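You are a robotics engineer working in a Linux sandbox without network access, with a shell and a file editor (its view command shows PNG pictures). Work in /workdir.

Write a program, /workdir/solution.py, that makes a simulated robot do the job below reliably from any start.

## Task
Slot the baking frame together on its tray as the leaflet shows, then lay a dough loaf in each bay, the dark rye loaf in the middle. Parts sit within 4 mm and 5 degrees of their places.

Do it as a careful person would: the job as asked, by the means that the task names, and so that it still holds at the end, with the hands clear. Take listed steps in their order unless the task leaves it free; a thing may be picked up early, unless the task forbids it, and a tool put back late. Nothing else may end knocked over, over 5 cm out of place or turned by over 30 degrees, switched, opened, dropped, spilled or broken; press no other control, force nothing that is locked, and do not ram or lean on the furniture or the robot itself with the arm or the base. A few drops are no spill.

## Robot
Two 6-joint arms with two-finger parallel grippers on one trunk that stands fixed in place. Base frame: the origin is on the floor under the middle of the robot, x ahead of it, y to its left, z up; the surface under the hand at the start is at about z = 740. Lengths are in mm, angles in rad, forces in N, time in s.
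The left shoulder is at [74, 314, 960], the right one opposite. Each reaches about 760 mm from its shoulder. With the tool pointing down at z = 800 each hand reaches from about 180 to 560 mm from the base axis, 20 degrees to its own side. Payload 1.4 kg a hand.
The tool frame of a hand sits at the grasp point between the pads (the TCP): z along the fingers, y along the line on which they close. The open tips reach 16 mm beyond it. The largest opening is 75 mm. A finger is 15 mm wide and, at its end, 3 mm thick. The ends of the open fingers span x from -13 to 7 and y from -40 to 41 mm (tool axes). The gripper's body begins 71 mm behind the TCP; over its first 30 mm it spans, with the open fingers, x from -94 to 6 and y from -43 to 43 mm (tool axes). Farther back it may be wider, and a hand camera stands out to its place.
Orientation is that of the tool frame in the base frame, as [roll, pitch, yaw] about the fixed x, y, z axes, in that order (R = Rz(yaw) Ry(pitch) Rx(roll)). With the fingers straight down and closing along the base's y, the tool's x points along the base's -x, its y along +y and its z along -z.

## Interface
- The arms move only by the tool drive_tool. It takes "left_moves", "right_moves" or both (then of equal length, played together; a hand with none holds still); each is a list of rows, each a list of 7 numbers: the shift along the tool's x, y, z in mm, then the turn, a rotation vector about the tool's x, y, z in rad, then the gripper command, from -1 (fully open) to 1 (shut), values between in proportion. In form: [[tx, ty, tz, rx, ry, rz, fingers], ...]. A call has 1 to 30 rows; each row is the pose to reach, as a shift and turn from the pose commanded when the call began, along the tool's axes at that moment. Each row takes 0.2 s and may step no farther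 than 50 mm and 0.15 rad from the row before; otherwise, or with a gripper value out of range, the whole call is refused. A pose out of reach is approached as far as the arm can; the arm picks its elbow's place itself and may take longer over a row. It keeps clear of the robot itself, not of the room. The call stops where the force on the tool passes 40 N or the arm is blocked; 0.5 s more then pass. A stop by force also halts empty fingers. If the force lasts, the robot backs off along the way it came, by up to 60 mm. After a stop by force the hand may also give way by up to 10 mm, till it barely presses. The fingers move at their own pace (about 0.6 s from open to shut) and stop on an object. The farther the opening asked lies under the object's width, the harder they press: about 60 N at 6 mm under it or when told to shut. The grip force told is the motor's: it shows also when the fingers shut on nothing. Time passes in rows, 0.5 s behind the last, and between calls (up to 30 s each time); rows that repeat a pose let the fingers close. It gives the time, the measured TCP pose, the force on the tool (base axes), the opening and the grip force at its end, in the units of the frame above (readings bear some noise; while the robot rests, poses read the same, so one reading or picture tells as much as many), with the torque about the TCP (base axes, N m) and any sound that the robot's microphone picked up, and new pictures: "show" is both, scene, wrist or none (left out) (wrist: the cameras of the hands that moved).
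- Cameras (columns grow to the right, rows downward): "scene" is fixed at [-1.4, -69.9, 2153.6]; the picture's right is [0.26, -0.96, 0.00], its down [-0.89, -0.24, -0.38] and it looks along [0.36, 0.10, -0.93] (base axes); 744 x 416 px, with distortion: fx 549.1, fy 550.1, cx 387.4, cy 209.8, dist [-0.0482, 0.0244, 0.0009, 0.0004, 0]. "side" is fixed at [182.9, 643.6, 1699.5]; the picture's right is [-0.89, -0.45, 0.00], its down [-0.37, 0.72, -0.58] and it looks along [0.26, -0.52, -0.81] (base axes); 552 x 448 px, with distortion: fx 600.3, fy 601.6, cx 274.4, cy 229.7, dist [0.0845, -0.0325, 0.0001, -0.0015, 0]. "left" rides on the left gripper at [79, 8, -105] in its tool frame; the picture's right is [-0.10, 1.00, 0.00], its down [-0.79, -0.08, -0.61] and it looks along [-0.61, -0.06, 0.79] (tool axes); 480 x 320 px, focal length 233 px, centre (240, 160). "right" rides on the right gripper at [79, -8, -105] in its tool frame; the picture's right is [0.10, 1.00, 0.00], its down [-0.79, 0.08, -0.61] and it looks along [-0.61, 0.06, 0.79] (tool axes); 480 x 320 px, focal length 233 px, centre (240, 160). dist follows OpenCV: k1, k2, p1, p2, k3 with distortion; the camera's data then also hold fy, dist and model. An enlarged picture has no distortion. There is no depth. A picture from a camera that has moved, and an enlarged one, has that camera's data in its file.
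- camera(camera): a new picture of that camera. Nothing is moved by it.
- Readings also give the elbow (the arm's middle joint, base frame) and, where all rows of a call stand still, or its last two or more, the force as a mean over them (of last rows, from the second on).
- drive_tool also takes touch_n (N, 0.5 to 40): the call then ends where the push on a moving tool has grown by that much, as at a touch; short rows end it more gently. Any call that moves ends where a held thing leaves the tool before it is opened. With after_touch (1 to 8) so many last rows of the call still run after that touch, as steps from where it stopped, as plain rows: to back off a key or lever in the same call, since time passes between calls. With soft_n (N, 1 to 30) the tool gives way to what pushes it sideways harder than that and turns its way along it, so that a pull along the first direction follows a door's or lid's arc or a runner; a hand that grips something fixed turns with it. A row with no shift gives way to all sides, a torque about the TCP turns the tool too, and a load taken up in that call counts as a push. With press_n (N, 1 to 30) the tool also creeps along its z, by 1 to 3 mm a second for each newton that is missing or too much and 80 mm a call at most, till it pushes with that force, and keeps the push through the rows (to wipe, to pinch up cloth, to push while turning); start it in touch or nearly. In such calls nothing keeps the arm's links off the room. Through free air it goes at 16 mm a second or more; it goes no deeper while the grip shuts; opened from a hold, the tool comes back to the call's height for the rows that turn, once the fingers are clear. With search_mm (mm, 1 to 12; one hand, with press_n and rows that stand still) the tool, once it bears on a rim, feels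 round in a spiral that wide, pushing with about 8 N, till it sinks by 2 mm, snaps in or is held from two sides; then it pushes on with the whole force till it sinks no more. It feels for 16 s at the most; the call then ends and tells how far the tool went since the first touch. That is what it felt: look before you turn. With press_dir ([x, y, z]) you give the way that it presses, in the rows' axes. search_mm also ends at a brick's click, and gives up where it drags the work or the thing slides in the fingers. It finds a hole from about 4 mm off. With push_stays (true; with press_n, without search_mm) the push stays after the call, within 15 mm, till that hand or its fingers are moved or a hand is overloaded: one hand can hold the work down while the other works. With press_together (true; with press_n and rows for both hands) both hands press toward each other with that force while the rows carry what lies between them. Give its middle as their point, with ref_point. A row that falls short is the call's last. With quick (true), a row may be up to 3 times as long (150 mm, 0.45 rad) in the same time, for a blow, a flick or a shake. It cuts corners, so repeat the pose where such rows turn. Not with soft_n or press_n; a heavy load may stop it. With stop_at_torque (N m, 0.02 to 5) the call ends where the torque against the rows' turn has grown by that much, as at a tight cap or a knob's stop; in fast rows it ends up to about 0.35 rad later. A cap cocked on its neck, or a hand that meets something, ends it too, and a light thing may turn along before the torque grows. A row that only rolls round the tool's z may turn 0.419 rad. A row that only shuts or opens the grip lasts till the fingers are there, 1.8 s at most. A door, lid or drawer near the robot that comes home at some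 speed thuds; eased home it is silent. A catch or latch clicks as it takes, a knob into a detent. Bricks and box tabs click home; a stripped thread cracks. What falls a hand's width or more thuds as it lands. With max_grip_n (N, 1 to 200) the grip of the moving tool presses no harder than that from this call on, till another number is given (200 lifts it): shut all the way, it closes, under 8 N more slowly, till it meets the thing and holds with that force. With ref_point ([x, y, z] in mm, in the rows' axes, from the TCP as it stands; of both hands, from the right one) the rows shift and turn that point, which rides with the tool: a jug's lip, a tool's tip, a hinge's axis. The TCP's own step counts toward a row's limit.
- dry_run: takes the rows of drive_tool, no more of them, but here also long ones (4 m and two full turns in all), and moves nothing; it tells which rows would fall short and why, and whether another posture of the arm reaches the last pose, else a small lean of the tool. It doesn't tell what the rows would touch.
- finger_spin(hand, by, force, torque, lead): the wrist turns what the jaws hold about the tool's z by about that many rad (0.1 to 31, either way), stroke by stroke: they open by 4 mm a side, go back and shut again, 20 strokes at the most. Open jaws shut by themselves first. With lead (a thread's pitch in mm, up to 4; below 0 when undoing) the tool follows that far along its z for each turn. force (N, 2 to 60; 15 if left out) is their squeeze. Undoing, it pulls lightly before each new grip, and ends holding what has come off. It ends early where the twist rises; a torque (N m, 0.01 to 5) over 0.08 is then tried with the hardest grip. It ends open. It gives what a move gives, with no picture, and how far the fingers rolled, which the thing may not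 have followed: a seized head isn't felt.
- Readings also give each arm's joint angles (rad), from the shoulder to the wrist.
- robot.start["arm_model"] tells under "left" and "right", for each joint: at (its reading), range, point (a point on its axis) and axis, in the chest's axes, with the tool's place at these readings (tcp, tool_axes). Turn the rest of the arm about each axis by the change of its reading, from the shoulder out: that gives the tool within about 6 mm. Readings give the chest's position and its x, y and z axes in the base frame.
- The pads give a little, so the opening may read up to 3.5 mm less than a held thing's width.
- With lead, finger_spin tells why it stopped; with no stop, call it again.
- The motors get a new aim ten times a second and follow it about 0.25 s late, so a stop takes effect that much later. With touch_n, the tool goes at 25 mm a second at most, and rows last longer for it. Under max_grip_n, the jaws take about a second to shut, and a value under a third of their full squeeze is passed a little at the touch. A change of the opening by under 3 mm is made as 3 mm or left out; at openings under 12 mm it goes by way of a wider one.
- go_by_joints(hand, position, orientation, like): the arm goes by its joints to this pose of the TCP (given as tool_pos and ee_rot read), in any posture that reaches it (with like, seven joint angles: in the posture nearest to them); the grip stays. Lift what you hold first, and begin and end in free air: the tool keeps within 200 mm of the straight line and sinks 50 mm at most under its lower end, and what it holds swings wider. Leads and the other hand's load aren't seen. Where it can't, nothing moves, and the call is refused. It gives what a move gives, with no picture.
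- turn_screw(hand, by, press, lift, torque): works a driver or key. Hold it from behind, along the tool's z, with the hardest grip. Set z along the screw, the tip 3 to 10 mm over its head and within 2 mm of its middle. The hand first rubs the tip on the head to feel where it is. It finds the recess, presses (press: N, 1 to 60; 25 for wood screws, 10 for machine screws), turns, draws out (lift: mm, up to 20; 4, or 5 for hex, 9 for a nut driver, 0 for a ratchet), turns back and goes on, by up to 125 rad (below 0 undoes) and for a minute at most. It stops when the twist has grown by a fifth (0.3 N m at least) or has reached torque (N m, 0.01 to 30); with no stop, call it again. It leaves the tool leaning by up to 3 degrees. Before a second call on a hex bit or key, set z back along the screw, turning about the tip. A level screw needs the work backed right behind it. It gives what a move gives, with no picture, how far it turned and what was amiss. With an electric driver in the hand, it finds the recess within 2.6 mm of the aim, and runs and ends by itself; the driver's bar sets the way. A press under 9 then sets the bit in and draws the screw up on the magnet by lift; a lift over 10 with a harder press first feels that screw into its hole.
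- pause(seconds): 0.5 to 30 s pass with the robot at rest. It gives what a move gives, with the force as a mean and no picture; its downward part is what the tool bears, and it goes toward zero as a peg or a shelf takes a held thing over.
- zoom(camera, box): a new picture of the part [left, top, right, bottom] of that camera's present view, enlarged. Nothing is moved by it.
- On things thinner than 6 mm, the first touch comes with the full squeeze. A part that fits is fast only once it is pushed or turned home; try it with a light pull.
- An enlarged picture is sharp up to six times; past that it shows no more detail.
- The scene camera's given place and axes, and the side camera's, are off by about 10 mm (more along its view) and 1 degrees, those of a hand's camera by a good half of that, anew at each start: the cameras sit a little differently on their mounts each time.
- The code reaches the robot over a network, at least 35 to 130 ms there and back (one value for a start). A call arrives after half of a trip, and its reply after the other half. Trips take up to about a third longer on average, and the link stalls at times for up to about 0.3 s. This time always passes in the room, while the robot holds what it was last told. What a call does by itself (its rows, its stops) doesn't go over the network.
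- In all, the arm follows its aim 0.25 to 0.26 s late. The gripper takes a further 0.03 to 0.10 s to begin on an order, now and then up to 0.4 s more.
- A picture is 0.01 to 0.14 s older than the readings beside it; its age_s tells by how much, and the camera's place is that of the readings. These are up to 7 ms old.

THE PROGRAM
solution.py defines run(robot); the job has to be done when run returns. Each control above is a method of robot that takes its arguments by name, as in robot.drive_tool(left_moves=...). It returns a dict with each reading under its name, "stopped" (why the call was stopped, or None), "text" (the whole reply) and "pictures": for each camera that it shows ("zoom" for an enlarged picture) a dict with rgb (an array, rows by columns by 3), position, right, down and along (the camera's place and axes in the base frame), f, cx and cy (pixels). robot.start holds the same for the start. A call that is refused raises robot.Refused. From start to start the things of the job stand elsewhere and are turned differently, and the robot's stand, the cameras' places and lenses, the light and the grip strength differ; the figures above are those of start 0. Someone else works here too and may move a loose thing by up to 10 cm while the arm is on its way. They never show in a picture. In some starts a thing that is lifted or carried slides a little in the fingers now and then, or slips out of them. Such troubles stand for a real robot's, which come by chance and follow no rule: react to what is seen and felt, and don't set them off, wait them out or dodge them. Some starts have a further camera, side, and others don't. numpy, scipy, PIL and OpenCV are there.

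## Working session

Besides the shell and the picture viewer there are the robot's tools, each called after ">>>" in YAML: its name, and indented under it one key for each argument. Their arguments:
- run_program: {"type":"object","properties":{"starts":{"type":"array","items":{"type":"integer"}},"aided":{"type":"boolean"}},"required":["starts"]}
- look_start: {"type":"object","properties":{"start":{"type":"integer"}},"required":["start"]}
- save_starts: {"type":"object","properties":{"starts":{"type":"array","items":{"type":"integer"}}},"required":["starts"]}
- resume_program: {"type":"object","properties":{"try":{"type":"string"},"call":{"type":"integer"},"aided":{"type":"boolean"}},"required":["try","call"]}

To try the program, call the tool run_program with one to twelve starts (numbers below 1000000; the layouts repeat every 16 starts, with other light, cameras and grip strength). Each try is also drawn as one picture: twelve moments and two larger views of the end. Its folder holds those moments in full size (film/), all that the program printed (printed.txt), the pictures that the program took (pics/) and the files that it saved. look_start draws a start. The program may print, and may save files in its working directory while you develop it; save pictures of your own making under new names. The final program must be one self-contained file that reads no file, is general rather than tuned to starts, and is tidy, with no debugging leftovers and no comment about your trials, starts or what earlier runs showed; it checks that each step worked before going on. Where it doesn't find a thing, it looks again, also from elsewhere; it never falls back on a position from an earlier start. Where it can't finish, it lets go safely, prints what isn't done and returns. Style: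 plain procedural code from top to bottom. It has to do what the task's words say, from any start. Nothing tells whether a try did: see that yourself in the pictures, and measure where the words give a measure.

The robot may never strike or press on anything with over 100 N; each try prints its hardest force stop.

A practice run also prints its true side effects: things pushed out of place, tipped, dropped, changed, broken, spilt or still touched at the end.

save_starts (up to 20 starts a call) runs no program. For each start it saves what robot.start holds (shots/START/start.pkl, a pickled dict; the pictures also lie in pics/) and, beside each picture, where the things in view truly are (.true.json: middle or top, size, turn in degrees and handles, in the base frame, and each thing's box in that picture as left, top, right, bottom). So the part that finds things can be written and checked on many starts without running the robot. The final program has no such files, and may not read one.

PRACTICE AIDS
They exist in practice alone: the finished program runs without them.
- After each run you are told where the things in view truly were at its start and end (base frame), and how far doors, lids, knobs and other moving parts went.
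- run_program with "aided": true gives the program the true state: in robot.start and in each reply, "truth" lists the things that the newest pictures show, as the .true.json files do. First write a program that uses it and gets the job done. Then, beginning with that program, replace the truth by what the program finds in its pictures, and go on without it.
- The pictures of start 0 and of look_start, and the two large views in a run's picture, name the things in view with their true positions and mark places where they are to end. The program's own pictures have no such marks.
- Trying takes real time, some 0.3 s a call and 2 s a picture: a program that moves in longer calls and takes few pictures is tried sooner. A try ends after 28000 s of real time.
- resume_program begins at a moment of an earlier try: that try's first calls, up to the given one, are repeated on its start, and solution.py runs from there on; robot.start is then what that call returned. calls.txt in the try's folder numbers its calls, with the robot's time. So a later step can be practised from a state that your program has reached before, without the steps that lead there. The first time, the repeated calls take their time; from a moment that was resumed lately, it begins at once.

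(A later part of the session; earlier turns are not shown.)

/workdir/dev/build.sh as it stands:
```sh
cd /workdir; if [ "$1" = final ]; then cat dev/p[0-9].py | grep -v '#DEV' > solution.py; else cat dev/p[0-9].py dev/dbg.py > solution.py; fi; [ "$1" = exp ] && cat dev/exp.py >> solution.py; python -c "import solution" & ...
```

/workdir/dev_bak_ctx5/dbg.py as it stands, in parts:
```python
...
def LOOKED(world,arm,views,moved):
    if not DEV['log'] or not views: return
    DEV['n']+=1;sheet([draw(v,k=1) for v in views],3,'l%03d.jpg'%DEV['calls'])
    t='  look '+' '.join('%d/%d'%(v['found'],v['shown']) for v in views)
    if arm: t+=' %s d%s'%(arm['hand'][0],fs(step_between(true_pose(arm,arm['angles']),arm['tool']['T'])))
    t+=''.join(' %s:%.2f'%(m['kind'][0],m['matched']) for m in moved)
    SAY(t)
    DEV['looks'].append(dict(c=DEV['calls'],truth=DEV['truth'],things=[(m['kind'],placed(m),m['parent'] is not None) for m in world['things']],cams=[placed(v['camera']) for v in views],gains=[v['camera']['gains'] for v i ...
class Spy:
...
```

```bash
cd /workdir; cat dev/p7.py
```

```text
# ---------------------------------------------------------------- taking and putting

LOAF_SQUEEZE = 3.5
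LOAF_RELEASE = 56.0
LOAF_PATS = (49.0, LOAF_RELEASE) * 3  # they stop a loaf rocking and keep it midway between the fingers
LOAF_PINCH = 46.5
BOARD_RELEASE = THICK + 16
FLAT = np.array([1, 1, 0, 0, 0, 1])

# The heights at which a part is checked on its way down, how near it should be there, and how much height counts.
STAGES = {"long": ((22, 2.5, 0.3), (3.5, 1.3, 0.4)),
          "cross": ((HEIGHT + 6, 1.8, 0.3), (SLOT_DEPTH + 6, 1.3, 0.3)),
          "white": ((40, 2.0, 0.3), (0, 1.4, 0.6)),
          "rye": ((40, 2.0, 0.3), (0, 1.4, 0.6))}


def aligned(T, other):
    """T or its half turn, whichever points more like the other pose; the parts look the same either way round."""
    return T @ HALF_TURN if T[:3, 0] @ other[:3, 0] < 0 else T


def offset(thing, goal):
    return step_between(goal, aligned(placed(thing), goal))


def let_go(world, arm, opening):
    thing, arm["held"] = arm["held"], None
    thing.update(T=placed(thing), parent=None, shape=SHAPES[thing["kind"]])
    set_fingers(world, arm, opening)


def withdraw(world, arm):
    if apply(arm["tool"]["T"], key_points(arm))[:, 2].min() < work_top(world) + 10:
        slide(world, arm, backed(arm["tool"]["T"], 40), 7, free=False)
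    rise(world, arm)


def keeps_hold(world, arm):
    """Tells whether the thing is still between the fingers; if not, it is no longer known where it is."""
    thing = arm["held"]
    if thing and not 0.55 < arm["width"] / thing["shape"]["size"][abs(thing["T"][1, :3]).argmax()] < 1.3:
        SAY("DROPPED width %.1f" % arm["width"])  #DEV
        world["things"] = others_than(world, thing)
        let_go(world, arm, min(OPEN, arm["width"] + 12))
        withdraw(world, arm)
    return arm["held"] is not None


def take(world, plan):
    """Shuts the fingers on the thing. Tells whether it was where it should be and is now between them."""
    arm, thing = plan["arm"], plan["thing"]

    def aim(height):
        pose = stance(thing) @ plan["take"]
        points = apply(pose, plan["points"])
        return backed(pose, max(height, (floor_at(world, points) + 1 - points[:, 2]).max()))

    if not travel(world, arm, aim(60), plan["opening"]):
        return False
    look(world, arm, [thing], [thing])
    if not is_seen(thing) or pose_costs(world, arm, thing, aim(2)[None], plan["points"], 0.02)[0] == np.inf:
        return False
    for height in (corners(thing)[:, 2].max() + 7 - apply(aim(0), plan["points"])[:, 2].min(), 0):
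        slide(world, arm, aim(height), 8, height > 0)
        look(world, arm)
        if not is_seen(thing, 0.45 if height else 0.3):
            return False
        if not settle(world, arm, aim(height), 1.6, 0.3 if height else 0.8, 4, height > 0):
            return False
    SAY("grip miss %.1f" % miss(arm, aim(0), 1))  #DEV
    if miss(arm, aim(0), 1) > 8:
        return False
    set_fingers(world, arm, 0, max_grip_n=LOAF_SQUEEZE if is_loaf(thing) else 200)
    slip = step_between(arm["tool"]["T"], aim(0)) * (1, 0, 1, 0, 1, 0)
    thing.update(T=nudge(np.eye(4), slip) @ inverse(plan["held"]), parent=arm["tool"], level=False)
    if is_loaf(thing):
        shape, squash = thing["shape"], (1, (arm["width"] + 0.8) / LOAF_SIZE[1], 1)
        thing["shape"] = dict(shape, hull=shape["hull"] * squash, blocks=shape["blocks"] * squash)
    arm["held"] = thing
    DEV["held"] = inverse(plan["held"])  #DEV
    return keeps_hold(world, arm)


def watch(world, arm, around, widely=False):
    """Looks at the held thing and those around its goal, and follows what has slid. Tells whether all are there."""
    if not keeps_hold(world, arm):
        return False
    views = look(world, arm, [arm["held"]] + around, [arm["held"]] * widely)
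    for thing in [t for t in [arm["held"]] + around if t["found"] < (0.45 if is_loaf(t) else 0.62) * t["shown"]]:
        before = dict(thing)
        follow_thing(world, views, thing, 6 if thing["parent"] else 3)
        SAY("stray %s %d/%d -> %d/%d %s" % (thing["kind"], before["found"], before["shown"], thing["found"], thing["shown"], fs(step_between(before["T"], thing["T"]))))  #DEV
        if thing["found"] < max(before["found"] + 0.1 * before["shown"], 0.4 * thing["shown"]):
            thing.update(before)
    return all(is_seen(t) for t in around if t["kind"] != "cross" and t["shown"] > 60)


def guide(world, arm, aim, around, within, upward):
    """Brings the loaded tool to the pose that aim() tells, by trimming and looking. Tells whether it got near."""
    for _ in range(3):
        if not keeps_hold(world, arm) or (arm["tool"]["T"] - aim())[2, 3] > 9:
            return False
        if not (settle(world, arm, aim(), 0.55 * within, upward) and watch(world, arm, around)):
            return False
        SAY("z%d miss %.1f %s" % (placed(arm["held"])[2, 3], miss(arm, aim()), fs(step_between(aim() @ arm["held"]["T"], placed(arm["held"])))))  #DEV
        if miss(arm, aim()) < within:
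            break
    return miss(arm, aim()) < within + 2


def put(world, arm, goal, around):
    """Carries the held thing to the pose that goal() tells and lowers it there. Tells whether it got there.

    With no things around it, the goal is a spot on the bare table.
    """
    thing = arm["held"]

    def aim(height):
        pose = goal() @ inverse(thing["T"])
        if is_loaf(thing) and around:
            height += max(4, FRAME_TOP - apply(pose, FINGER_WAIST)[2])
        return raised(pose, max(height, goal()[2, 3] + 4 - apply(pose, gripper_points(arm["width"]))[:, 2].min()))

    if not (travel(world, arm, aim(0)) and watch(world, arm, around, True)):
        return False
    SAY("in hand " + fs(step_between(DEV["held"], thing["T"])) + " w%.1f" % arm["width"])  #DEV
    if pose_costs(world, arm, thing, aim(4)[None], gripper_points(20), 0.02)[0] == np.inf:
        return False
    if not around:
        return slide(world, arm, aim(25), 8) and watch(world, arm, []) and slide(world, arm, aim(3), 4, free=False)
    for height, within, upward in STAGES[thing["kind"]]:
        if not (slide(world, arm, aim(height), 6) and guide(world, arm, lambda: aim(height), around, within, upward)):
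            return False
    if thing["kind"] == "cross":
        if not (slide(world, arm, aim(-2), 4, free=False) and watch(world, arm, around)):
            return False
        SAY("seated " + fs(step_between(goal(), placed(thing))))  #DEV
        return corners(thing)[::2, 2].max() - goal()[2, 3] < 12
    return True


def release(world, arm, floor, around):
    """Lets go of the held thing just over its floor and draws back. Tells whether it is seen to rest there."""
    thing = arm["held"]
    let_go(world, arm, (LOAF_RELEASE if around else 64) if is_loaf(thing) else BOARD_RELEASE)
    if is_loaf(thing) and around:
        set_fingers(world, arm, *LOAF_PATS)
    thing["T"] = upright(*middle(thing)[:2], floor, yaw_of(thing["T"]))
    withdraw(world, arm)
    look(world, arm, [thing] + around, [thing])
    return is_seen(thing)


def set_down(world, arm):
    """Lowers what the hand holds till it rests on something, and lets go."""
    down = -arm["tool"]["T"][2, :3]
    depths = np.arange(0, max(1, corners(arm["held"])[:, 2].min() - TABLE), 5)[:30]
    drive(world, arm, [[*(depth * down).tolist(), 0, 0, 0, 1] for depth in depths], touch_n=15)
    arm.update(command=arm["angles"], anchored=False)
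    let_go(world, arm, min(OPEN, arm["width"] + 14))
    withdraw(world, arm)


def set_aside(world, arm, homes=()):
    """Puts what the hand holds back where it came from, or on another free spot that it can reach."""
    thing = arm["held"]
    spots = [spot @ end for spot in [*homes, *free_spots(world, thing)] for end in (np.eye(4), HALF_TURN)]
    if spots:
        costs = pose_costs(world, arm, thing, spots @ inverse(thing["T"]), gripper_points(arm["width"] + 16), 0.05)
        costs += [swing_cost(thing, placed(thing), spot) + np.linalg.norm(spot[:3, 3] - middle(thing)) / 200 for spot in spots]
        costs[2 * len(homes):] += 2
        spot = spots[costs.argmin()]
        SAY("set aside %.1f %s" % (costs.min(), fmt(spot)))  #DEV
        if put(world, arm, lambda: spot, []):
            release(world, arm, spot[2, 3], [])
    if keeps_hold(world, arm):
        set_down(world, arm)


def carry(world, plan, goal, around):
    """Takes a thing to its goal and lets go. If that fails, it ends on the table and all is looked over again."""
    arm, thing = plan["arm"], plan["thing"]
    grip = stance(thing) @ plan["take"]
    make_way(world, arm)
    if take(world, plan):
        home = upright(*placed(thing)[:3, 3], yaw_of(placed(thing)))
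        for _ in range(3):
            if put(world, arm, lambda: goal() @ plan["end"], around) and release(world, arm, goal()[2, 3], around):
                SAY("left at " + fs(offset(thing, goal())))  #DEV
                return
            if not keeps_hold(world, arm):
                break
            SAY("PUT FAILED")  #DEV
            rise(world, arm)
            follow_work(world, arm)
        doubt_things(world)
        if keeps_hold(world, arm):
            set_aside(world, arm, [home])
    doubt_things(world)
    arm["failed"].append(grip)
    withdraw(world, arm)
    SAY("SEARCH")  #DEV
    search(world, ("tray", thing["kind"]))


def stand_up(world, giving, taking, pose):
    """One hand holds a fallen board up at the pose; the other takes it over and sets it down on its edge."""
    board, giver, taker = giving["thing"], giving["arm"], taking["arm"]
    grip = board["T"] @ giving["take"]
    make_way(world, giver)
    if take(world, giving) and travel(world, giver, pose @ inverse(board["T"])) and keeps_hold(world, giver):
        giver["held"] = dict(board)
        board.update(T=placed(board), parent=None)
        if take(world, taking):
            let_go(world, giver, OPEN)
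            slide(world, giver, backed(giver["tool"]["T"], 60), free=False)
            make_way(world, taker)
            if keeps_hold(world, taker):
                set_aside(world, taker)
        else:
            withdraw(world, taker)
            make_way(world, giver)
    if keeps_hold(world, giver):
        world["things"] = others_than(world, board)
        travel(world, giver, grip)
        set_down(world, giver)
    giver["failed"].append(grip)
    withdraw(world, giver)
    SAY("SEARCH")  #DEV
    search(world, ("tray", board["kind"]))


def drag(world, board, goal, around):
    """Shifts the assembled frame on the tray by one of its cross boards."""
    plan = plan_move(world, board, board["T"], goal, snug=True)
    SAY("== drag " + desc(plan) + fs(offset(board, goal)))  #DEV
    if plan["cost"] == np.inf:
        return
    arm = plan["arm"]

    def aim():
        return raised(aligned(goal, placed(board)), 2) @ inverse(board["T"])

    make_way(world, arm)
    if take(world, plan) and slide(world, arm, aim(), 3, free=False):
        guide(world, arm, aim, around, 1.2, 0.45)
    if keeps_hold(world, arm):
        let_go(world, arm, THICK + 12)
    withdraw(world, arm)
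    look(world, arm, around, [board] + [t for t in around if t["kind"] != "tray"])


def reach_into_bay(goal, R, point):
    """The tool, turned by R, with its tips as near the point as the bay's boards allow, and its widest opening there."""
    x, _, z = apply(inverse(goal), point)
    pose = frame(apply(goal, (x, 0, z)) - R @ (-1, 0, 16), R)
    pose = raised(pose, max(0, FRAME_TOP - apply(pose, FINGER_WAIST)[2]))
    outline = np.vstack([np.linspace((6, 0, 16), (6, 0, -24), 20), np.linspace((-8, 0, 16), (-35, 0, -24), 20)])
    x, _, z = apply(inverse(goal) @ pose, outline).T
    x, end = x[z < HEIGHT + 1], SLOTS["cross"][1] - THICK / 2 - 2.5
    shift = np.clip(0, -end - x.min(initial=0), end - x.max(initial=0))
    return frame(shift * goal[:3, 0]) @ pose, LOAF_RELEASE + min(12, 0.4 * (apply(pose, FINGER_WAIST)[2] - FRAME_TOP))


def width_share(along):
    """How wide a loaf is that far from its middle, as a share of its width there."""
    return max(0.1, 1 - (abs(along) / 46.5) ** 2.5) ** 0.4


def nudge_loaf(world, loaf, goal):
    """Reaches into the bay on both sides of a loaf, pinches it lightly and slides it to the bay's middle.

    A loaf that is propped on the frame is taken by its upper half. One that lies to a side is first pinched
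    straight at several places, beginning at the end beside which the fingers find most room.
    """
    grips = grips_for(loaf, True)
    ways = ways_to_take(world, loaf, raised(goal, 40), dict(grips, cost=25 * (grips["take"][:, 2, 0] + 0.15) ** 2))
    plan, step = plan_move(world, loaf, goal, raised(goal, 12), True, ways), offset(loaf, goal)
    SAY("== nudge " + desc(plan) + fs(step))  #DEV
    if plan["cost"] == np.inf:
        return
    arm, R = plan["arm"], (goal @ plan["end"] @ plan["held"])[:3, :3]
    lying = aligned(stance(loaf), goal)

    def station(along):
        return reach_into_bay(goal, R, apply(lying, (along, 0, LOAF_TIPS)))

    def on_loaf(pose):
        return apply(inverse(lying) @ pose, (-1, 0, 16))

    if not loaf["level"]:
        places = [20 * np.sign(lying[2, 0])]
    elif abs(step[1]) + 25 * abs(step[5]) > 3:
        ends = {end: on_loaf(station(38 * end)[0]) for end in (-1, 1)}
        end = min(ends, key=lambda e: abs(ends[e][1]) + width_share(ends[e][0]) * LOAF_SIZE[1] / 2)
        places = [38 * end, 22 * end, -22 * end, 0]
    else:
        places = [0]
    start, opening = station(places[0])
    make_way(world, arm)
    if not travel(world, arm, raised(start, 40), opening):
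        return
    look(world, arm)
    slide(world, arm, raised(start, 40), 5)
    settle(world, arm, raised(start, 40), 1.0, 0.6, 4)
    for along in places:
        pose = station(along)[0]
        slide(world, arm, pose, 5, free=False)
        look(world, arm)
        settle(world, arm, pose, 1.0, 0.6, 4, free=False)
        SAY("nudge miss " + fs(step_between(pose, arm["tool"]["T"])))  #DEV
        if miss(arm, pose, 1) > 6:
            break
        pinch = LOAF_PINCH * width_share(on_loaf(pose)[0]) * loaf["level"]
        set_fingers(world, arm, *LOAF_PATS[:4 * loaf["level"]], pinch, max_grip_n=LOAF_SQUEEZE)
        if along == places[-1]:
            ahead = (arm["tool"]["T"] - pose)[:3, 3] @ goal[:3, 0] + on_loaf(pose)[0]
            pose = reach_into_bay(goal, R, apply(goal, (ahead, 0, LOAF_TIPS)))[0]
            if miss(arm, pose, 1) > 6:
                slide(world, arm, pose, 3, free=False)
            settle(world, arm, pose, 0.8, 0.5, 4, free=False)
            SAY("nudged " + fs(step_between(pose, arm["tool"]["T"])) + " w%.1f" % arm["width"])  #DEV
        set_fingers(world, arm, LOAF_RELEASE)
        set_fingers(world, arm, *LOAF_PATS)
    withdraw(world, arm)


def follow_work(world, arm):
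    """Finds the tray again if it has been moved, and takes what stands on it along."""
    tray = of_kind(world, "tray")[0]
    if not is_seen(tray):
        views = fixed_views(world, QUARTERS[0])
        found = detect(views, "tray", [arm["held"]])
        if found:
            shift = aligned(found["T"], tray["T"]) @ inverse(tray["T"])
            for thing in [t for t in others_than(world, arm["held"]) if distance_to(tray, t["T"][:3, 3]) < 5]:
                thing["T"] = shift @ thing["T"]
                follow_thing(world, views, thing, 3)


# ---------------------------------------------------------------- the job

FRAME = [("long", y) for y in SLOTS["cross"]] + [("cross", x) for x in SLOTS["long"]]
BAYS = [("white", 88.0), ("rye", 0.0), ("white", -88.0)]
PLACES = FRAME + BAYS
NAMES = {"long": "long side", "cross": "cross board", "white": "white loaf", "rye": "rye loaf"}


def place_on_tray(world, kind, at):
    """Where the leaflet has the part: at tells how far from the middle of the tray."""
    T = of_kind(world, "tray")[0]["T"]
    tray = upright(*T[:2, 3], TABLE + TRAY_FLOOR, yaw_of(T) % np.pi)
    return tray @ (upright(0, at, 0, 0) if kind == "long" else upright(at, 0, 0, np.pi / 2))


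def occupant(world, kind, at):
    for thing in of_kind(world, kind):
        step = offset(thing, place_on_tray(world, kind, at))
        turned = np.linalg.norm(step[5 if is_loaf(thing) else 3:])
        if not thing["parent"] and np.hypot(step[0] / 1.5, step[1]) < 25 and turned < 0.6:
            return thing
    return None


def misplacement(world, kind, at):
    """The step from the part's place on the tray to the part."""
    thing = occupant(world, kind, at)
    return offset(thing, place_on_tray(world, kind, at)) if thing and thing["level"] else np.full(6, np.inf)


def is_within(step, share=1.0):
    """Whether a misplacement is within that share of what the task allows."""
    return np.hypot(*step[:2]) <= 4 * share and abs(step[5]) <= 5 * DEG * share


def goal_for(world, kind, at):
    """The part's place, adapted to the long sides that stand already."""
    goal = place_on_tray(world, kind, at)
    sides = [(y, occupant(world, "long", y)) for y in SLOTS["cross"] if kind != "long" or y != at]
    sides = [nudge(place_on_tray(world, "long", y), offset(t, place_on_tray(world, "long", y))) for y, t in sides if t]
    if kind == "long":
        return nudge(goal, 0.6 * step_between(goal, sides[0] @ upright(0, 2 * at, 0, 0)) * FLAT) if sides else goal
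    if len(sides) < 2:
        return goal
    a, b = (apply(T, (at, 0, 0)) for T in sides)
    adapted = upright(*(a + b)[:2] / 2, goal[2, 3], np.arctan2(*(b - a)[[1, 0]]))
    return adapted @ frame((np.clip(step_between(adapted, goal)[0], -3, 3) * (kind in LOAVES), 0, 0))


def is_seated(world, kind, at, slack):
    """Whether the part sits well enough to go on; slack widens the limit for a long side that stands free."""
    thing = occupant(world, kind, at)
    if not thing or not thing["level"]:
        return False
    if kind != "long" or any(occupant(world, "cross", x) for x in SLOTS["long"]):
        return True
    step = offset(thing, goal_for(world, kind, at))
    return max(abs(step[0]), abs(step[1]) + SLOTS["long"][-1] * abs(step[5])) < 1.7 * slack


def bring(world, kind, at):
    """Makes one move toward filling a place."""
    if lacking(world, (kind,)):
        search(world, ("tray", kind))
        if not of_kind(world, "tray") or is_seated(world, kind, at, 1):
            return
    for board in of_kind(world, *LENGTH):
        if abs(board["T"][2, 2]) < 0.55 and (handover := plan_handover(world, board)):
            SAY("== stand up %s %s %s" % (board["kind"], desc(handover[1]), fmt(handover[2])))  #DEV
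            stand_up(world, *handover)
            return
    there, goal = occupant(world, kind, at), goal_for(world, kind, at)
    if there and is_loaf(there) and middle(there)[2] < FRAME_TOP:
        nudge_loaf(world, there, goal)
        there["doubtful"] = True
        search(world, ("tray", kind))
        return
    used = [occupant(world, *place) for place in PLACES if place != (kind, at)]
    things = [t for t in others_than(world, *used) if t["kind"] == kind and stance(t)[2, 2] >= 0.55]
    things = [there] if there else [t for t in things if is_over_tray(world, t)] or things
    if not things:
        return
    goal = raised(goal, 12 * (kind in LOAVES))
    plan = min((plan_move(world, t, stance(t), goal, kind in LOAVES) for t in things), key=lambda p: p["cost"])
    SAY("== %s %s %s" % (kind, at, desc(plan)))  #DEV
    if plan["cost"] > 18:
        make_way(world, None)
        find_plank(world, overview(world))
        detour = plan_detour(world, things, goal, kind in LOAVES)
        SAY("== detour %s %s" % (desc(detour), fmt(detour.get("spot", goal))))  #DEV
        if detour["cost"] + 8 < plan["cost"]:
            carry(world, detour, lambda: detour["spot"], [])
            return
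    if plan["cost"] < np.inf:
        around = of_kind(world, "tray") + [t for t in used if t and not is_loaf(t)]
        carry(world, plan, lambda: goal_for(world, kind, at), around)


def centre_frame(world):
    """Drags the assembled frame toward the middle of the tray, if it stands off that. Tells whether it did."""
    steps = {place: misplacement(world, *place) for place in FRAME}
    if world["drags"] >= 4 or all(is_within(step, 0.65 + 0.08 * world["drags"]) for step in steps.values()):
        return False
    world["drags"] += 1
    worst = max((FRAME[2], FRAME[-1]), key=lambda p: np.hypot(*steps[p][:2]) + SLOTS["cross"][1] * abs(steps[p][5]))
    around = of_kind(world, "tray") + [occupant(world, *place) for place in FRAME if place != worst]
    drag(world, occupant(world, *worst), place_on_tray(world, *worst), around)
    return True


def touch_up(world):
    """Pats the loaves that lie too far off their places. Tells whether there were any."""
    crooked = [bay for bay in BAYS if occupant(world, *bay) and not is_within(misplacement(world, *bay), 0.72)]
    for place in crooked:
        nudge_loaf(world, occupant(world, *place), goal_for(world, *place))
    return bool(crooked)


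def inspect(world):
    """Looks the work over closely, with the arms aside."""
    search(world, ("tray",))
    if of_kind(world, "tray"):
        look(world, None, of_kind(world, "tray"))
        SAY("inspect " + " ".join("%s(%.1f %.1f %.1f)" % (p[0][0], *(misplacement(world, *p)[[0, 1, 5]] / (1, 1, DEG))) for p in PLACES))  #DEV


def assemble(world):
    """Fills the places in their order, and goes back to any whose part doesn't sit well."""
    tries = dict.fromkeys(PLACES + [None], 0)
    inspected = False
    while of_kind(world, "tray"):
        places = FRAME + [bay for bay in BAYS if tries[bay] < 8]
        place = next((p for p in places if not is_seated(world, *p, 1 + 0.1 * tries[p])), None)
        if place is None and not inspected:
            inspect(world)
            inspected = True
            continue
        tries[place] += 1
        if tries[place] > (8 if place else 3):
            return
        inspected = False
        if place in FRAME:
            bring(world, *place)
        elif centre_frame(world):
            inspect(world)
        elif place:
            bring(world, *place)
        elif not touch_up(world):
            return


def report(world):
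    if not of_kind(world, "tray"):
        print("Not done: the tray was not found.")
        return
    steps = [(kind, at, misplacement(world, kind, at)) for kind, at in PLACES]
    SAY("FINAL " + " ".join("%s(%.1f %.1f %.1f)" % (k[0], s[0], s[1], s[5] / DEG) for k, _, s in steps))  #DEV
    undone = ["the %s %+.0f mm from the tray's middle" % (NAMES[kind], at)
              for kind, at, step in steps if not is_within(step)]
    print("Not in place: " + "; ".join(undone) + "." if undone else "The frame is together and the loaves are in their bays.")


def run(robot):
    start = robot.start
    world = dict(robot=robot, arms=[make_arm(start, hand) for hand in SIDE], things=[], planks=[], cameras=[], drags=0, begun=False)
    for name in ("scene", "side"):
        if name in start["pictures"]:
            picture = start["pictures"][name]
            camera = node(camera_pose(picture), spread((8, 8, 15), 0.7), name=name, gains=colour_cast([picture]))
            camera["whole"] = make_view(picture, camera)
            world["cameras"].append(camera)
    try:
        make_way(world, None)
        calibrate_fixed(world)
        for arm in world["arms"]:
            calibrate_arm(world, arm)
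        if lacking(world, ("tray", "long", "cross")):
            search(world, ("tray", "long", "cross"))
        if of_kind(world, "tray"):
            world["ground"] = Delaunay(surroundings(of_kind(world, "tray", "long", "cross") + world["planks"], 20)[:, :2])
            world["begun"] = True
            assemble(world)
    except robot.Refused as refusal:
        print("The robot refused a call:", refusal)
        for arm in world["arms"]:
            if arm["held"]:
                set_down(world, arm)
    make_way(world, None)
    report(world)
```

```bash
cd /workdir; cat dev/p2.py; cat dev/p3.py
```

```text
# ---------------------------------------------------------------- pictures

def colour_cast(pictures):
    """Gains that make the pale table top grey in these pictures of one camera."""
    table = box(np.arange(250, 720, 8), np.arange(-480, 480, 8), (TABLE,))
    samples = []
    for picture in pictures:
        view = make_view(picture, node(camera_pose(picture), None, gains=np.ones(3)))
        pixels, depth = project(view, table)
        samples.append(read_pixels(view["image"], pixels)[in_picture(view, pixels) & (depth > 25)] + 1)
    samples = np.vstack(samples + [np.full((1, 3), 250.0)])
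    samples = samples[samples.max(1) < 254]
    samples = samples[samples.min(1) >= np.percentile(samples.min(1), 65)]
    return np.median(samples.mean(1, keepdims=True) / samples, 0)


def camera_pose(picture):
    axes = np.array([picture["right"], picture["down"], picture["along"]]).T
    return frame(picture["position"], Rotation.from_matrix(axes).as_matrix())


def make_view(picture, camera, screens=()):
    """A picture with the node of its camera, and the robot's own blocks that may hide things in it."""
    image = cv2.GaussianBlur(picture["rgb"].astype(np.float32), (0, 0), 0.7) * camera["gains"].astype(np.float32)
    return dict(image=image, camera=camera, f=picture["f"], screens=list(screens),
                centre=np.array([picture["cx"], picture["cy"]]) - 0.5)


def project(view, points):
    P = apply(inverse(placed(view["camera"])), points)
    return P[..., :2] / np.maximum(P[..., 2:], 1.0) * view["f"] + view["centre"], P[..., 2]


def in_picture(view, pixels, margin=4):
    size = np.array(view["image"].shape[1::-1])
    return np.all((pixels >= margin) & (pixels <= size - 1 - margin), -1)


def read_pixels(image, pixels):
    grid = np.ascontiguousarray(pixels.reshape(pixels.shape[0], -1, 2), np.float32)
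    values = cv2.remap(image, grid, None, cv2.INTER_LINEAR, borderMode=cv2.BORDER_REPLICATE)
    return values.reshape(pixels.shape[:-1] + image.shape[2:])


def ramp(x, zero, one):
    return np.clip((x - zero) / (one - zero), 0, 1)


def warmth(rgb):
    return np.log((rgb[..., 0] + 12) / (rgb[..., 2] + 12))


def yellowness(rgb):
    return np.log((rgb[..., 1] + 12) ** 2 / ((rgb[..., 0] + 12) * (rgb[..., 2] + 12)))


def brightness(rgb):
    return np.log(rgb[..., 0] + rgb[..., 1] + rgb[..., 2] + 30)


def likeness(colour, rgb):
    """Grows by about one from the surroundings to a thing of that colour."""
    if colour == "dark":
        return -brightness(rgb) - 0.5 * ramp(warmth(rgb), 0.15, 0.5)
    if colour == "white":
        pale = ramp(warmth(rgb), 0.05, 0.17) * ramp(warmth(rgb), 0.54, 0.38)
        return pale * (0.55 + 0.55 * ramp(yellowness(rgb), 0.02, 0.08)) + 0.5 * np.minimum(brightness(rgb) - 5.7, 0)
    if colour == "rye":
        return ramp(warmth(rgb), 0.15, 0.42) * ramp(yellowness(rgb), 0.1, 0.04) * 1.3 * np.log(270 / (rgb[..., 0] + 12))
    if colour == "plank":
        return ramp(warmth(rgb), 0.08, 0.3)
    return ramp(warmth(rgb), 0.15, 0.5)


def hidden(points, eye, blocks):
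    """Which points have one of the blocks between them and the eye."""
    result = np.zeros(len(points), bool)
    rays = eye - points
    for block, normals, offsets in zip(blocks, *faces_of(blocks)):
        middle = block.mean(0)
        near = np.linalg.norm(np.cross(unit(rays), eye - middle), axis=1) < np.linalg.norm(block - middle, axis=1).max()
        which = np.flatnonzero(near & ~result)
        rate = rays[which] @ normals.T + 1e-9
        cut = (offsets - points[which] @ normals.T) / rate
        result[which] = np.where(rate < 0, cut, 0).max(1, initial=0) < np.where(rate > 0, cut, 1).min(1, initial=1)
    return result


def blocks_of(things):
    return [b for thing in things for b in apply(placed(thing), thing["shape"]["blocks"])]


def visible_edges(view, thing, blocks):
    """Edge samples of a thing in a view: points on it, their outward image normals, and which are outline."""
    T, eye = placed(thing), placed(view["camera"])[:3, 3]
    local_eye = apply(inverse(T), eye)
    shape = thing["shape"]
    points, along, first, second = (shape["edges"] if "edges" in shape else hull_outline(shape["hull"], local_eye)).swapaxes(0, 1)
    sight = unit(local_eye - points)
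    facing = np.stack([np.sum(first * sight, 1), np.sum(second * sight, 1)])
    outline = facing.min(0) < 0.03
    pixels, depth = project(view, apply(T, points))
    keep = (facing.max(0) > 0) & (depth > 25) & in_picture(view, pixels)
    if shape["colour"] != "wood":
        keep &= facing.min(0) <= 0
    else:
        keep &= (facing.min(0) <= 0) | (facing.min(0) > 0.12)
    keep[keep] = ~hidden(apply(T, (points + 0.4 * (first + second) + 1.5 * sight)[keep]), eye, blocks)
    tangent = project(view, apply(T, points + along))[0] - pixels
    normals = unit(tangent[:, ::-1] * (1, -1))
    outward = project(view, apply(T, points + 0.5 * (first + second)))[0] - pixels
    normals *= np.where(np.sum(normals * outward, 1) < 0, -1, 1)[:, None]
    weight = np.minimum(1, np.linalg.norm(tangent, axis=1) / 2)
    worth = weight * (3 - 2 * abs(along[:, 0]) if shape["colour"] == "wood" else 1)
    slack = np.clip(shape.get("rough", 0) * view["f"] / np.linalg.norm(local_eye), 1, 3)
    return dict(view=view, thing=thing, points=points[keep], normals=normals[keep], outline=outline[keep],
                weight=weight[keep] * shape.get("trust", 1), worth=worth[keep], slack=slack)


def sightings(views, things, others):
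    """The edges of the things in each of the views; the others only hide them."""
    blocks = blocks_of(things + others)
    found = [visible_edges(v, t, np.array(blocks + v["screens"]).reshape(-1, 8, 3)) for v in views for t in things]
    return [s for s in found if len(s["points"]) >= 3]


def pixel_rates(seen, free):
    """Pixels of the edge samples, and how they move with a nudge of each free node."""
    view = seen["view"]
    X = apply(placed(seen["thing"]), seen["points"])
    pixels, depth = project(view, X)
    axes = placed(view["camera"])[:3, :3].T
    rate = (view["f"] * axes[:2] - (pixels - view["centre"])[..., None] * axes[2]) / np.maximum(depth, 1)[:, None, None]
    J = np.zeros((len(X), 2, 6 * len(free)))
    for k, n in enumerate(free):
        sign = any(n is m for m in lineage(seen["thing"])) - any(n is m for m in lineage(view["camera"]))
        if sign:
            T = placed(n)
            J[..., 6 * k:6 * k + 3] = sign * rate @ T[:3, :3]
            J[..., 6 * k + 3:6 * k + 6] = sign * np.cross((X - T[:3, 3])[:, None], rate) @ T[:3, :3]
    return pixels, J


def match_edges(seen, pixels, reach):
    """For each sample, how far along its normal the picture's edge lies, and how clear that edge is."""
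    normals, colour = seen["normals"], seen["thing"]["shape"]["colour"]
    steps = np.arange(-reach - 3, reach + 3.1, 0.5)
    line = pixels[:, None] + normals[:, None] * steps[:, None]
    tangent = (normals[:, ::-1] * (1, -1))[:, None]
    profile = sum(read_pixels(seen["view"]["image"], line + k * tangent) for k in (-1.5, 0, 1.5)) / 3
    slope = np.linalg.norm(profile[:, 6:-4] - profile[:, 4:-6], axis=2) / (profile[:, 5:-5].mean((1, 2))[:, None] + 40)
    like = likeness(colour, profile)
    inside, outside = like[:, 1:-11], like[:, 11:-1]
    gate = ramp(inside - outside, 0.1, 0.4) * seen["outline"][:, None]
    if colour in LOAVES:
        warm = warmth(profile)
        slope = np.hypot(0.7 * slope, 1.7 * (warm[:, 6:-4] - warm[:, 4:-6]))
        gate = np.maximum(gate, ramp(warm[:, 1:-11] - warm[:, 11:-1], 0.05, 0.15) * ramp(warm[:, 11:-1], 0.4, 0.25))
    if colour != "dark":
        gate = np.maximum(gate, 0.4 * ramp(np.where(seen["outline"][:, None], inside, np.minimum(inside, outside)), 0.5, 0.8))
    before, here, after = slope[:, :-2], slope[:, 1:-1], slope[:, 2:]
    clear = gate * ramp(here, 0.025, 0.09) * ((here >= before) & (here > after))
    best = np.argmax(clear * np.sqrt(here) * np.exp(-0.7 * (steps[6:-6] / reach) ** 2), 1)
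    before, here, after, clear = (a[np.arange(len(best)), best] for a in (before, here, after, clear))
    return steps[6:-6][best] + 0.25 * np.clip((after - before) / np.maximum(2 * here - before - after, 1e-6), -1, 1), clear


def joint_cov(free):
    cov = np.zeros((6 * len(free), 6 * len(free)))
    for k, n in enumerate(free):
        cov[6 * k:6 * k + 6, 6 * k:6 * k + 6] = n["cov"]
    return cov


def coarse_fit(views, things, others, free, offset):
    """Searches the free nodes' uncertainty for the poses whose outlines best part the colours."""
    rng = np.random.default_rng(0)
    root = np.linalg.cholesky(joint_cov(free))
    terms = []
    for seen in sightings(views, things, others):
        pixels, J = pixel_rates(seen, free)
        pick = np.flatnonzero(seen["outline"])
        pick = pick[::1 + len(pick) // 60]
        if len(pick) and J.any():
            like = likeness(seen["thing"]["shape"]["colour"], seen["view"]["image"]).astype(np.float32)
            weight = seen["worth"][pick] * np.sqrt(seen["outline"].sum() / len(pick))
            terms.append((like, pixels[pick], seen["normals"][pick], J[pick] @ root, weight))
    centre = -np.linalg.solve(root, offset)
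    best = np.stack([centre, 0 * centre])
    for count, width, gap in ((3000, 1.3, 6), (1200, 0.5, 5), (900, 0.25, 3.5), (700, 0.12, 2.5), (500, 0.05, 2)):
        trials = np.vstack([best, best[rng.integers(len(best), size=count)] + width * rng.normal(size=(count, len(root)))])
        score = -0.5 * np.sum((trials - centre) ** 2, 1)
        for like, pixels, normals, J, weight in terms:
            moved = pixels + (trials @ J.reshape(-1, len(root)).T).reshape(len(trials), -1, 2)
            drop = read_pixels(like, moved - gap * normals) - read_pixels(like, moved + gap * normals)
            score += np.clip(drop, -0.3, 0.8) @ weight
        best = trials[np.argsort(-score)[:count // 60]]
    return root @ best[0]


def fit(views, things, free, others=(), coarse=(), reaches=(5, 4, 3, 2, 2)):
    """Moves the free nodes so that the things' edges lie on the pictures' edges.

    Things and views get "shown" and "found": how much outline should be seen, and how much of it was.
    A thing's "matched" and "worst" are the shares that were found in its best and its worst view.
    Returns the covariance of the free nodes.
    """
    others, priors = list(others), [n["T"] for n in free]
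    for _ in range(2 if coarse else 0):
        offset = np.concatenate([step_between(T, n["T"]) for c in coarse for T, n in zip(priors, free) if n is c])
        for n, step in zip(coarse, coarse_fit(views, things, others, coarse, offset).reshape(-1, 6)):
            n["T"] = nudge(n["T"], step)
    prior_info = np.linalg.inv(joint_cov(free))
    info = prior_info
    for reach in reaches:
        matches = []
        for seen in sightings(views, things, others):
            pixels = pixel_rates(seen, [])[0]
            shift, clear = match_edges(seen, pixels, round(reach * seen["slack"]))
            matches.append((seen, pixels + seen["normals"] * shift[:, None], clear))
        for _ in range(3):
            info = prior_info.copy()
            pull = -prior_info @ np.array([step_between(T, n["T"]) for T, n in zip(priors, free)]).ravel()
            for seen, target, clear in matches:
                pixels, J = pixel_rates(seen, free)
                seen["miss"] = np.sum((target - pixels) * seen["normals"], 1)
                rows = np.einsum("nk,nkd->nd", seen["normals"], J)
                weight = seen["weight"] * clear ** 2 / (1 + (seen["miss"] / (0.35 * reach * seen["slack"])) ** 2) ** 1.5
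                info += rows.T @ (rows * weight[:, None])
                pull += rows.T @ (weight * seen["miss"])
            for n, step in zip(free, np.linalg.solve(info, pull).reshape(-1, 6)):
                n["T"] = nudge(n["T"], step)
    for item in things + views:
        item.update(shown=0.0, found=0.0, matched=0.0, worst=1.0)
    for seen, _, clear in matches:
        thing, weight = seen["thing"], seen["worth"] * seen["outline"]
        found = weight @ ((clear > 0.2) & (abs(seen["miss"]) < 1.5 * seen["slack"]))
        thing["matched"] = max(thing["matched"], found / (weight.sum() + 5))
        thing["worst"] = min(thing["worst"], (found + 10) / (weight.sum() + 10))
        for item in (thing, seen["view"]):
            item.update(shown=item["shown"] + weight.sum(), found=item["found"] + found)
    DEBUG(views, matches)  #DEV
    return np.linalg.inv(info)


# ---------------------------------------------------------------- arm kinematics

JOINTS = [0, 1, 3, 4, 5, 6]
SQUARE = np.array([0, 0, 1, 1, 1, 0]) * np.pi / 2
AXES = np.eye(3)[[2, 1, 1, 1, 0, 2]]
TOOL_DOWN = np.diag([-1.0, 1.0, -1.0])

# How the joints trail their command at the usual load (N m), and how that grows with each N m beyond it.
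USUAL_LOAD = np.array([0.0, 9.8, 4.6, 0.4, 0.07, 0.0])
DEAD_BAND = np.array([5.5, 24.0, 13.0, 10.0, 11.0, 9.5]) * 1e-3
BAND_GROWTH = np.array([0.0, 3.8, 1.0, 5.0, 15.0, 0.0]) * 1e-3
SAG = np.array([0.0, -2.5, -3.5, 0.0, 0.0, 0.0]) * 1e-3
SAG_GROWTH = np.array([0.0, -2.1, -1.2, 0.0, 0.0, 0.0]) * 1e-3
STIFFNESS = np.array([80.0, 80.0, 80.0, 10.0, 10.0, 10.0])
STEP_SCATTER = np.array([1.0, 3.5, 4.0, 1.6, 1.6, 2.0]) * 1e-3


def about(axis, point, angle):
    R = turn(axis * angle)
    return frame(point - R @ point, R)


def arm_geometry(start, hand):
    """The arm in its square posture (upper arm up, forearm ahead, tool down), from which its angles are counted."""
    model = start["arm_model"][hand]
    T, points, signs = np.eye(4), [], []
    for j, square, usual in zip(JOINTS, SQUARE, AXES):
        axis, point = unit(np.array(model["axis"][j], float)), np.array(model["point"][j], float)
        points.append(apply(T, point))
        signs.append(np.sign(usual @ T[:3, :3] @ axis))
        T = T @ about(axis, point, square - model["at"][j])
    points, signs = np.array(points), np.array(signs)
    limits = np.sort((np.array(model["range"])[JOINTS] - SQUARE[:, None]) * signs[:, None], 1)
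    chest = frame(start["chest position"], Rotation.from_matrix(np.array(start["chest axes"]).T).as_matrix())
    return dict(hand=hand, points=points, signs=signs, limits=limits, chest=chest,
                square_tool=frame(apply(T, model["tcp"]), TOOL_DOWN))


def links(arm, angles):
    """The tool's pose, and a point and the direction of each joint's axis."""
    T, points, axes = arm["chest"], [], []
    for axis, point, angle in zip(AXES, arm["points"], angles):
        points.append(apply(T, point))
        axes.append(T[:3, :3] @ axis)
        T = T @ about(axis, point, angle)
    return T @ arm["square_tool"], np.array(points), np.array(axes)


def joint_rates(T, points, axes):
    """How the tool shifts and turns, in its own axes, with a turn about each axis."""
    return np.vstack([(np.cross(axes, T[:3, 3] - points) @ T[:3, :3]).T, (axes @ T[:3, :3]).T])


def levers(at, points, axes):
    """The torque about each joint, in N m, of one newton that hangs at that point."""
    return np.sum(np.cross(UP, at - points) * axes, 1) / 1000


def joint_loads(T, points, axes):
    """The torque of the arm's own weight about each joint, in N m."""
    weights = [(1, 10, points[1:3].mean(0)), (2, 10, points[2:4].mean(0)), (3, 4, points[4]),
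               (5, 9, apply(T, (-35, 0, -110)))]
    return sum(weight * levers(at, points, axes) * (np.arange(6) <= link) for link, weight, at in weights)


def solve_angles(arm, poses):
    """Joint angles for one or many tool poses, and the room left to a joint's limit or a stretched elbow."""
    T = inverse(arm["chest"]) @ poses
    base, shoulder, elbow, wrist, swivel, roll = arm["points"]
    centre = apply(inverse(arm["square_tool"]), (roll[0], roll[1], swivel[2]))
    W = T[..., :3, :3] @ centre + T[..., :3, 3] - base
    swing = np.arctan2(W[..., 1], W[..., 0])
    ahead = np.stack([np.cos(swing), np.sin(swing), 0 * swing], -1)
    aside = np.cross(UP, ahead)
    x, y, z = (T[..., :3, k] for k in range(3))
    pitch = np.arctan2(-np.sum(z * ahead, -1), -z[..., 2])
    sway = np.arcsin(np.clip(np.sum(z * aside, -1), -1, 1))
    spin = np.arctan2(-np.sum(x * aside, -1), np.sum(y * aside, -1))
    drop = wrist[2] - swivel[2]
    out = np.hypot(W[..., 0], W[..., 1]) + drop * np.sin(pitch) - (shoulder - base)[0]
    high = W[..., 2] + drop * np.cos(pitch) - (shoulder - base)[2]
    upper, fore = np.linalg.norm(elbow - shoulder), np.linalg.norm(wrist - elbow)
    stretch = (out ** 2 + high ** 2 - upper ** 2 - fore ** 2) / (2 * upper * fore)
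    bend = np.arccos(np.clip(stretch, -1, 1))
    lift = np.arctan2(out, high) - np.arctan2(fore * np.sin(bend), upper + fore * np.cos(bend))
    fold = bend - np.arctan2(*(wrist - elbow)[[0, 2]])
    angles = np.stack([swing, lift, fold, pitch - lift - fold, sway, spin], -1)
    room = np.minimum(angles - arm["limits"][:, 0], arm["limits"][:, 1] - angles).min(-1)
    return angles, np.minimum(room, 0.5 * (bend - 0.3) - np.maximum(stretch - 1, 0))


def read_angles(arm, reply):
    """The joint readings, refined by the finer reading of the tool's place."""
    angles = (np.array(reply[arm["hand"] + "_joint angles"])[JOINTS] - SQUARE) * arm["signs"]
    T, points, axes = links(arm, angles)
    J = np.cross(axes, T[:3, 3] - points).T
    return angles + J.T @ np.linalg.solve(J @ J.T + 150.0 ** 2 * np.eye(3), reply[arm["hand"] + "_tool_pos"] - T[:3, 3])


# ---------------------------------------------------------------- where the hand truly is

# The arm's errors: its stand (shift, turn), the tool (shift, turn), joint offsets, give under load, backlash.
ERROR_SPREAD = np.r_[[12, 12, 6], [0.012] * 3, [1] * 3, [0.004] * 3, [0.02] * 6, [0.001] * 3, [0.015] * 3, 0.0015]
TOOL_ERROR = slice(6, 12)


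def error_rates(arm, angles):
    """The tool's pose as read at these angles, and how each of the arm's errors shifts and turns it."""
    T, points, axes = links(arm, angles)
    J = joint_rates(T, points, axes)
    stand = np.hstack([np.eye(6)[:, :3] @ T[:3, :3].T, joint_rates(T, np.tile(WORK_MIDDLE, (3, 1)), np.eye(3))])
    return T, np.hstack([stand, np.eye(6), J, J * joint_loads(T, points, axes), J @ arm["way"][:, None]])


def true_pose(arm, angles):
    T, rates = error_rates(arm, angles)
    return nudge(T, rates @ arm["error"])


def angles_for(arm, pose):
    """The joint readings at which the tool truly has this pose, and the room left to the arm's limits."""
    angles, room = solve_angles(arm, pose)
    for _ in range(3):
        angles, room = solve_angles(arm, pose @ inverse(nudge(np.eye(4), error_rates(arm, angles)[1] @ arm["error"])))
    return angles, room


def expect_tool(arm):
    """Sets the tool's node to what the readings and the errors learnt so far tell."""
    rates = error_rates(arm, arm["angles"])[1]
    arm["tool"].update(T=true_pose(arm, arm["angles"]), cov=rates @ arm["error_cov"] @ rates.T + spread(0.25, 0.06))


def learn_errors(arm, seen_cov):
    """Takes the tool's node, as the pictures corrected it, into the arm's errors."""
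    rates = error_rates(arm, arm["angles"])[1]
    gain = arm["error_cov"] @ rates.T @ np.linalg.inv(arm["tool"]["cov"])
    arm["error"] = arm["error"] + gain @ step_between(true_pose(arm, arm["angles"]), arm["tool"]["T"])
    arm["error_cov"] = arm["error_cov"] + gain @ (seen_cov - arm["tool"]["cov"]) @ gain.T


def make_arm(start, hand):
    arm = arm_geometry(start, hand)
    angles, picture = read_angles(arm, start), start["pictures"][hand]
    tool = node(links(arm, angles)[0], None)
    camera = node(inverse(tool["T"]) @ camera_pose(picture), spread((4, 4, 8), 0.35), tool, gains=colour_cast([picture]))
    arm.update(angles=angles, command=angles, anchored=False, way=np.zeros(6), band=DEAD_BAND, sag=SAG, opening=OPEN,
               width=start[hand + "_grip_width"], error=0 * ERROR_SPREAD, error_cov=np.diag(ERROR_SPREAD ** 2),
               tool=tool, camera=camera, held=None, failed=[])
    return arm


def foot(arm):
    """A point on the upright axis about which the arm swings."""
    return apply(arm["chest"], arm["points"][0]) + arm["error"][:3]


def beam(arm):
    """The robot's own beam, on which the arms stand."""
    place = frame(arm["error"][:3]) @ arm["chest"] @ frame((40, 0, -163))
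    return node(place, None, shape=dict(size=np.array([240.0, 860.0, 60.0])))


def arm_blocks(arm):
    """Blocks that enclose the gripper, its camera and the arm's links."""
    blocks = list(apply(arm["tool"]["T"], np.vstack([gripper_blocks(arm["width"]), [HAND_CAMERA]])))
    _, points, axes = links(arm, arm["angles"])
    points = points + arm["error"][:3]
    rod = apply(arm["tool"]["T"], [(80, 0, -115), (-20, 0, -140)])
    for a, b, r in ((*points[0:2], 40), (*points[1:3], 45), (*points[2:4], 55), (*points[3:5], 45), (*rod, 10)):
        along = unit(b - a)
        across = unit(np.cross(along, axes[1] + 0.01))
        blocks.append(a + box((-r, np.linalg.norm(b - a) + r), (-r, r), (-r, r)) @ [along, across, np.cross(along, across)])
    return blocks
```

```bash
cd /workdir; sed -i "s/gains=\[v\['camera'\]\['gains'\] for v in views\]/gains=[v['camera'].get('gains',np.ones(3)) for v in views]/" dev/dbg.py; grep -n "gains" dev/dbg.py | cut -c1-80; sh dev/build.sh exp; cat dev/ed.py; cat dev/ll.sh; cat dev/lg.sh
```

```text
42:    DEV['looks'].append(dict(c=DEV['calls'],truth=DEV['truth'],things=[(m['ki
2068 solution.py
import re
def sub(f,a,b):
    p=f'/workdir/dev/{f}.py';s=open(p).read();assert s.count(a)==1,(f,a,s.count(a));open(p,'w').write(s.replace(a,b))
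def func(f,name,new):
    p=f'/workdir/dev/{f}.py';s=open(p).read();m=re.search(r'^def %s\(.*?(?=\n\n\n|\n*\Z)'%name,s,re.S|re.M);assert m,name
    s=s[:m.start()]+new.strip('\n')+s[m.end():];open(p,'w').write(re.sub(r'\n{4,}','\n\n\n',s))
# ll.sh RUN [pattern] : compact log from the first loaf on
awk "/${2:-== (white|rye)}/{p=1} p" /workdir/runs/$1/log.txt | grep -v ' look \| z[78][0-9][0-9] miss' | sed 's/-0\.00/0/g; s/0\.00/0/g; s/stopped in row/row/; s/(right hand): the held thing.*//; s/(left hand): the held thing.*//; s/ tilt 0.0 0.0//; s/\(\.[0-9]\)[0-9]/\1/g; s/\.0 / /g; s/grip miss/gm/' | awk '/==/{printf "\n%s ",$1} {$1=""; printf "%s;", substr($0,1,150)}' | sed 's/==//' | cut -c1-${3:-330}; echo
# lg.sh RUN c0 c1 [all]
awk -v a=$2 -v b=$3 -v all=$4 '{c=substr($1,2)+0} c>=a && c<=b && (all!="" || $2!="look")' /workdir/runs/$1/log.txt | sed 's/-0\.00/0/g; s/0\.00/0/g' | cut -c1-170
```

>>> run_program:
  starts: [59,10]
  aided: true

```text
start 59: the program ran to its end; ended at 1403 s after 635 calls; force stops 0; side effects: none; picture: runs/021_start59/film.png
truly, at the start (base frame, mm): frame baking tray middle [307.0, -78.0, 748.0], turned -93.0 degrees; long frame side middle [473.0, -95.0, 767.0], turned -81.0 degrees; long frame side middle [543.0, -47.0, 767.0], turned -89.0 degrees; frame cross board middle [304.0, 168.0, 767.0], turned 15.0 degrees; frame cross board middle [365.0, 231.0, 767.0], turned -9.0 degrees; frame cross board middle [341.0, 297.0, 767.0], turned -2.0 degrees; frame cross board middle [279.0, 385.0, 767.0], turned 37.0 degrees; rye dough loaf middle [162.0, -447.0, 759.0], turned 2.0 degrees; white dough loaf middle [309.0, -290.0, 766.0], turned -174.0 degrees; white dough loaf middle [447.0, -437.0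, 771.0], turned 55.0 degrees; floured loaf board middle [344.0, -388.0, 746.0], turned -83.0 degrees; baking frame leaflet middle [699.0, 18.0, 873.0], turned -83.0 degrees
truly, at the end (base frame, mm): frame baking tray middle [307.0, -78.0, 748.0], turned -93.0 degrees; long frame side middle [381.0, -86.0, 771.0], turned -99.0 degrees; long frame side middle [239.0, -74.0, 771.0], turned -92.0 degrees; frame cross board middle [297.0, -211.0, 771.0], turned -5.0 degrees; frame cross board middle [365.0, 231.0, 767.0], turned -9.0 degrees; frame cross board middle [292.0, -97.0, 785.0], turned 36.0 degrees; frame cross board middle [364.0, 125.0, 767.0], turned 0.0 degrees; rye dough loaf middle [162.0, -447.0, 759.0], turned 2.0 degrees; white dough loaf middle [309.0, -290.0, 766.0], turned -174.0 degrees; white dough loaf middle [447.0, -437.0, 771.0], turned 55.0 degrees; floured loaf board middle [344.0, -388.0, 746.0], turned -83.0 degrees
Not in place: the long side -64 mm from the tray's middle; the long side +64 mm from the tray's middle; the cross board -44 mm from the tray's middle; the cross board +44 mm from the tray's middle; the cross board +132 mm from the tray's middle; the white loaf +88 mm from the tray's middle; the rye loaf +0 mm from the tray's middle; the white loaf -88 mm from the tray's middle.
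calls 635 real 1422

start 10: the program ran to its end; ended at 1397 s after 767 calls; force stops 0; side effects: none; picture: runs/021_start10/film.png
truly, at the start (base frame, mm): frame baking tray middle [369.0, -30.0, 748.0], turned -88.0 degrees; long frame side middle [499.0, -71.0, 767.0], turned -90.0 degrees; long frame side middle [539.0, -8.0, 767.0], turned -86.0 degrees; frame cross board middle [426.0, 176.0, 767.0], turned -1.0 degrees; frame cross board middle [383.0, 236.0, 767.0], turned -2.0 degrees; frame cross board middle [316.0, 285.0, 767.0], turned 2.0 degrees; frame cross board middle [398.0, 368.0, 767.0], turned 19.0 degrees; rye dough loaf middle [286.0, -309.0, 771.0], turned 141.0 degrees; white dough loaf middle [419.0, -330.0, 771.0], turned 13.0 degrees; white dough loaf middle [482.0, -445.0, 771.0], turned 102.0 degrees; floured loaf board middle [398.0, -379.0, 746.0], turned -88.0 degrees; baking frame leaflet middle [713.0, -117.0, 873.0], turned -103.0 degrees
truly, at the end (base frame, mm): frame baking tray middle [369.0, -30.0, 748.0], turned -88.0 degrees; long frame side middle [432.0, -27.0, 771.0], turned -87.0 degrees; long frame side middle [305.0, -32.0, 771.0], turned -87.0 degrees; frame cross board middle [374.0, -161.0, 771.0], turned 2.0 degrees; frame cross board middle [367.0, 14.0, 771.0], turned 2.0 degrees; frame cross board middle [363.0, 102.0, 771.0], turned -178.0 degrees; frame cross board middle [371.0, -74.0, 771.0], turned 2.0 degrees; rye dough loaf middle [366.0, -35.0, 763.0], turned 177.0 degrees; white dough loaf middle [363.0, 56.0, 763.0], turned 0.0 degrees; white dough loaf middle [374.0, -120.0, 763.0], turned -179.0 degrees; floured loaf board middle [398.0, -379.0, 746.0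], turned -88.0 degrees
Not in place: the rye loaf +0 mm from the tray's middle.
calls 767 real 1453
```

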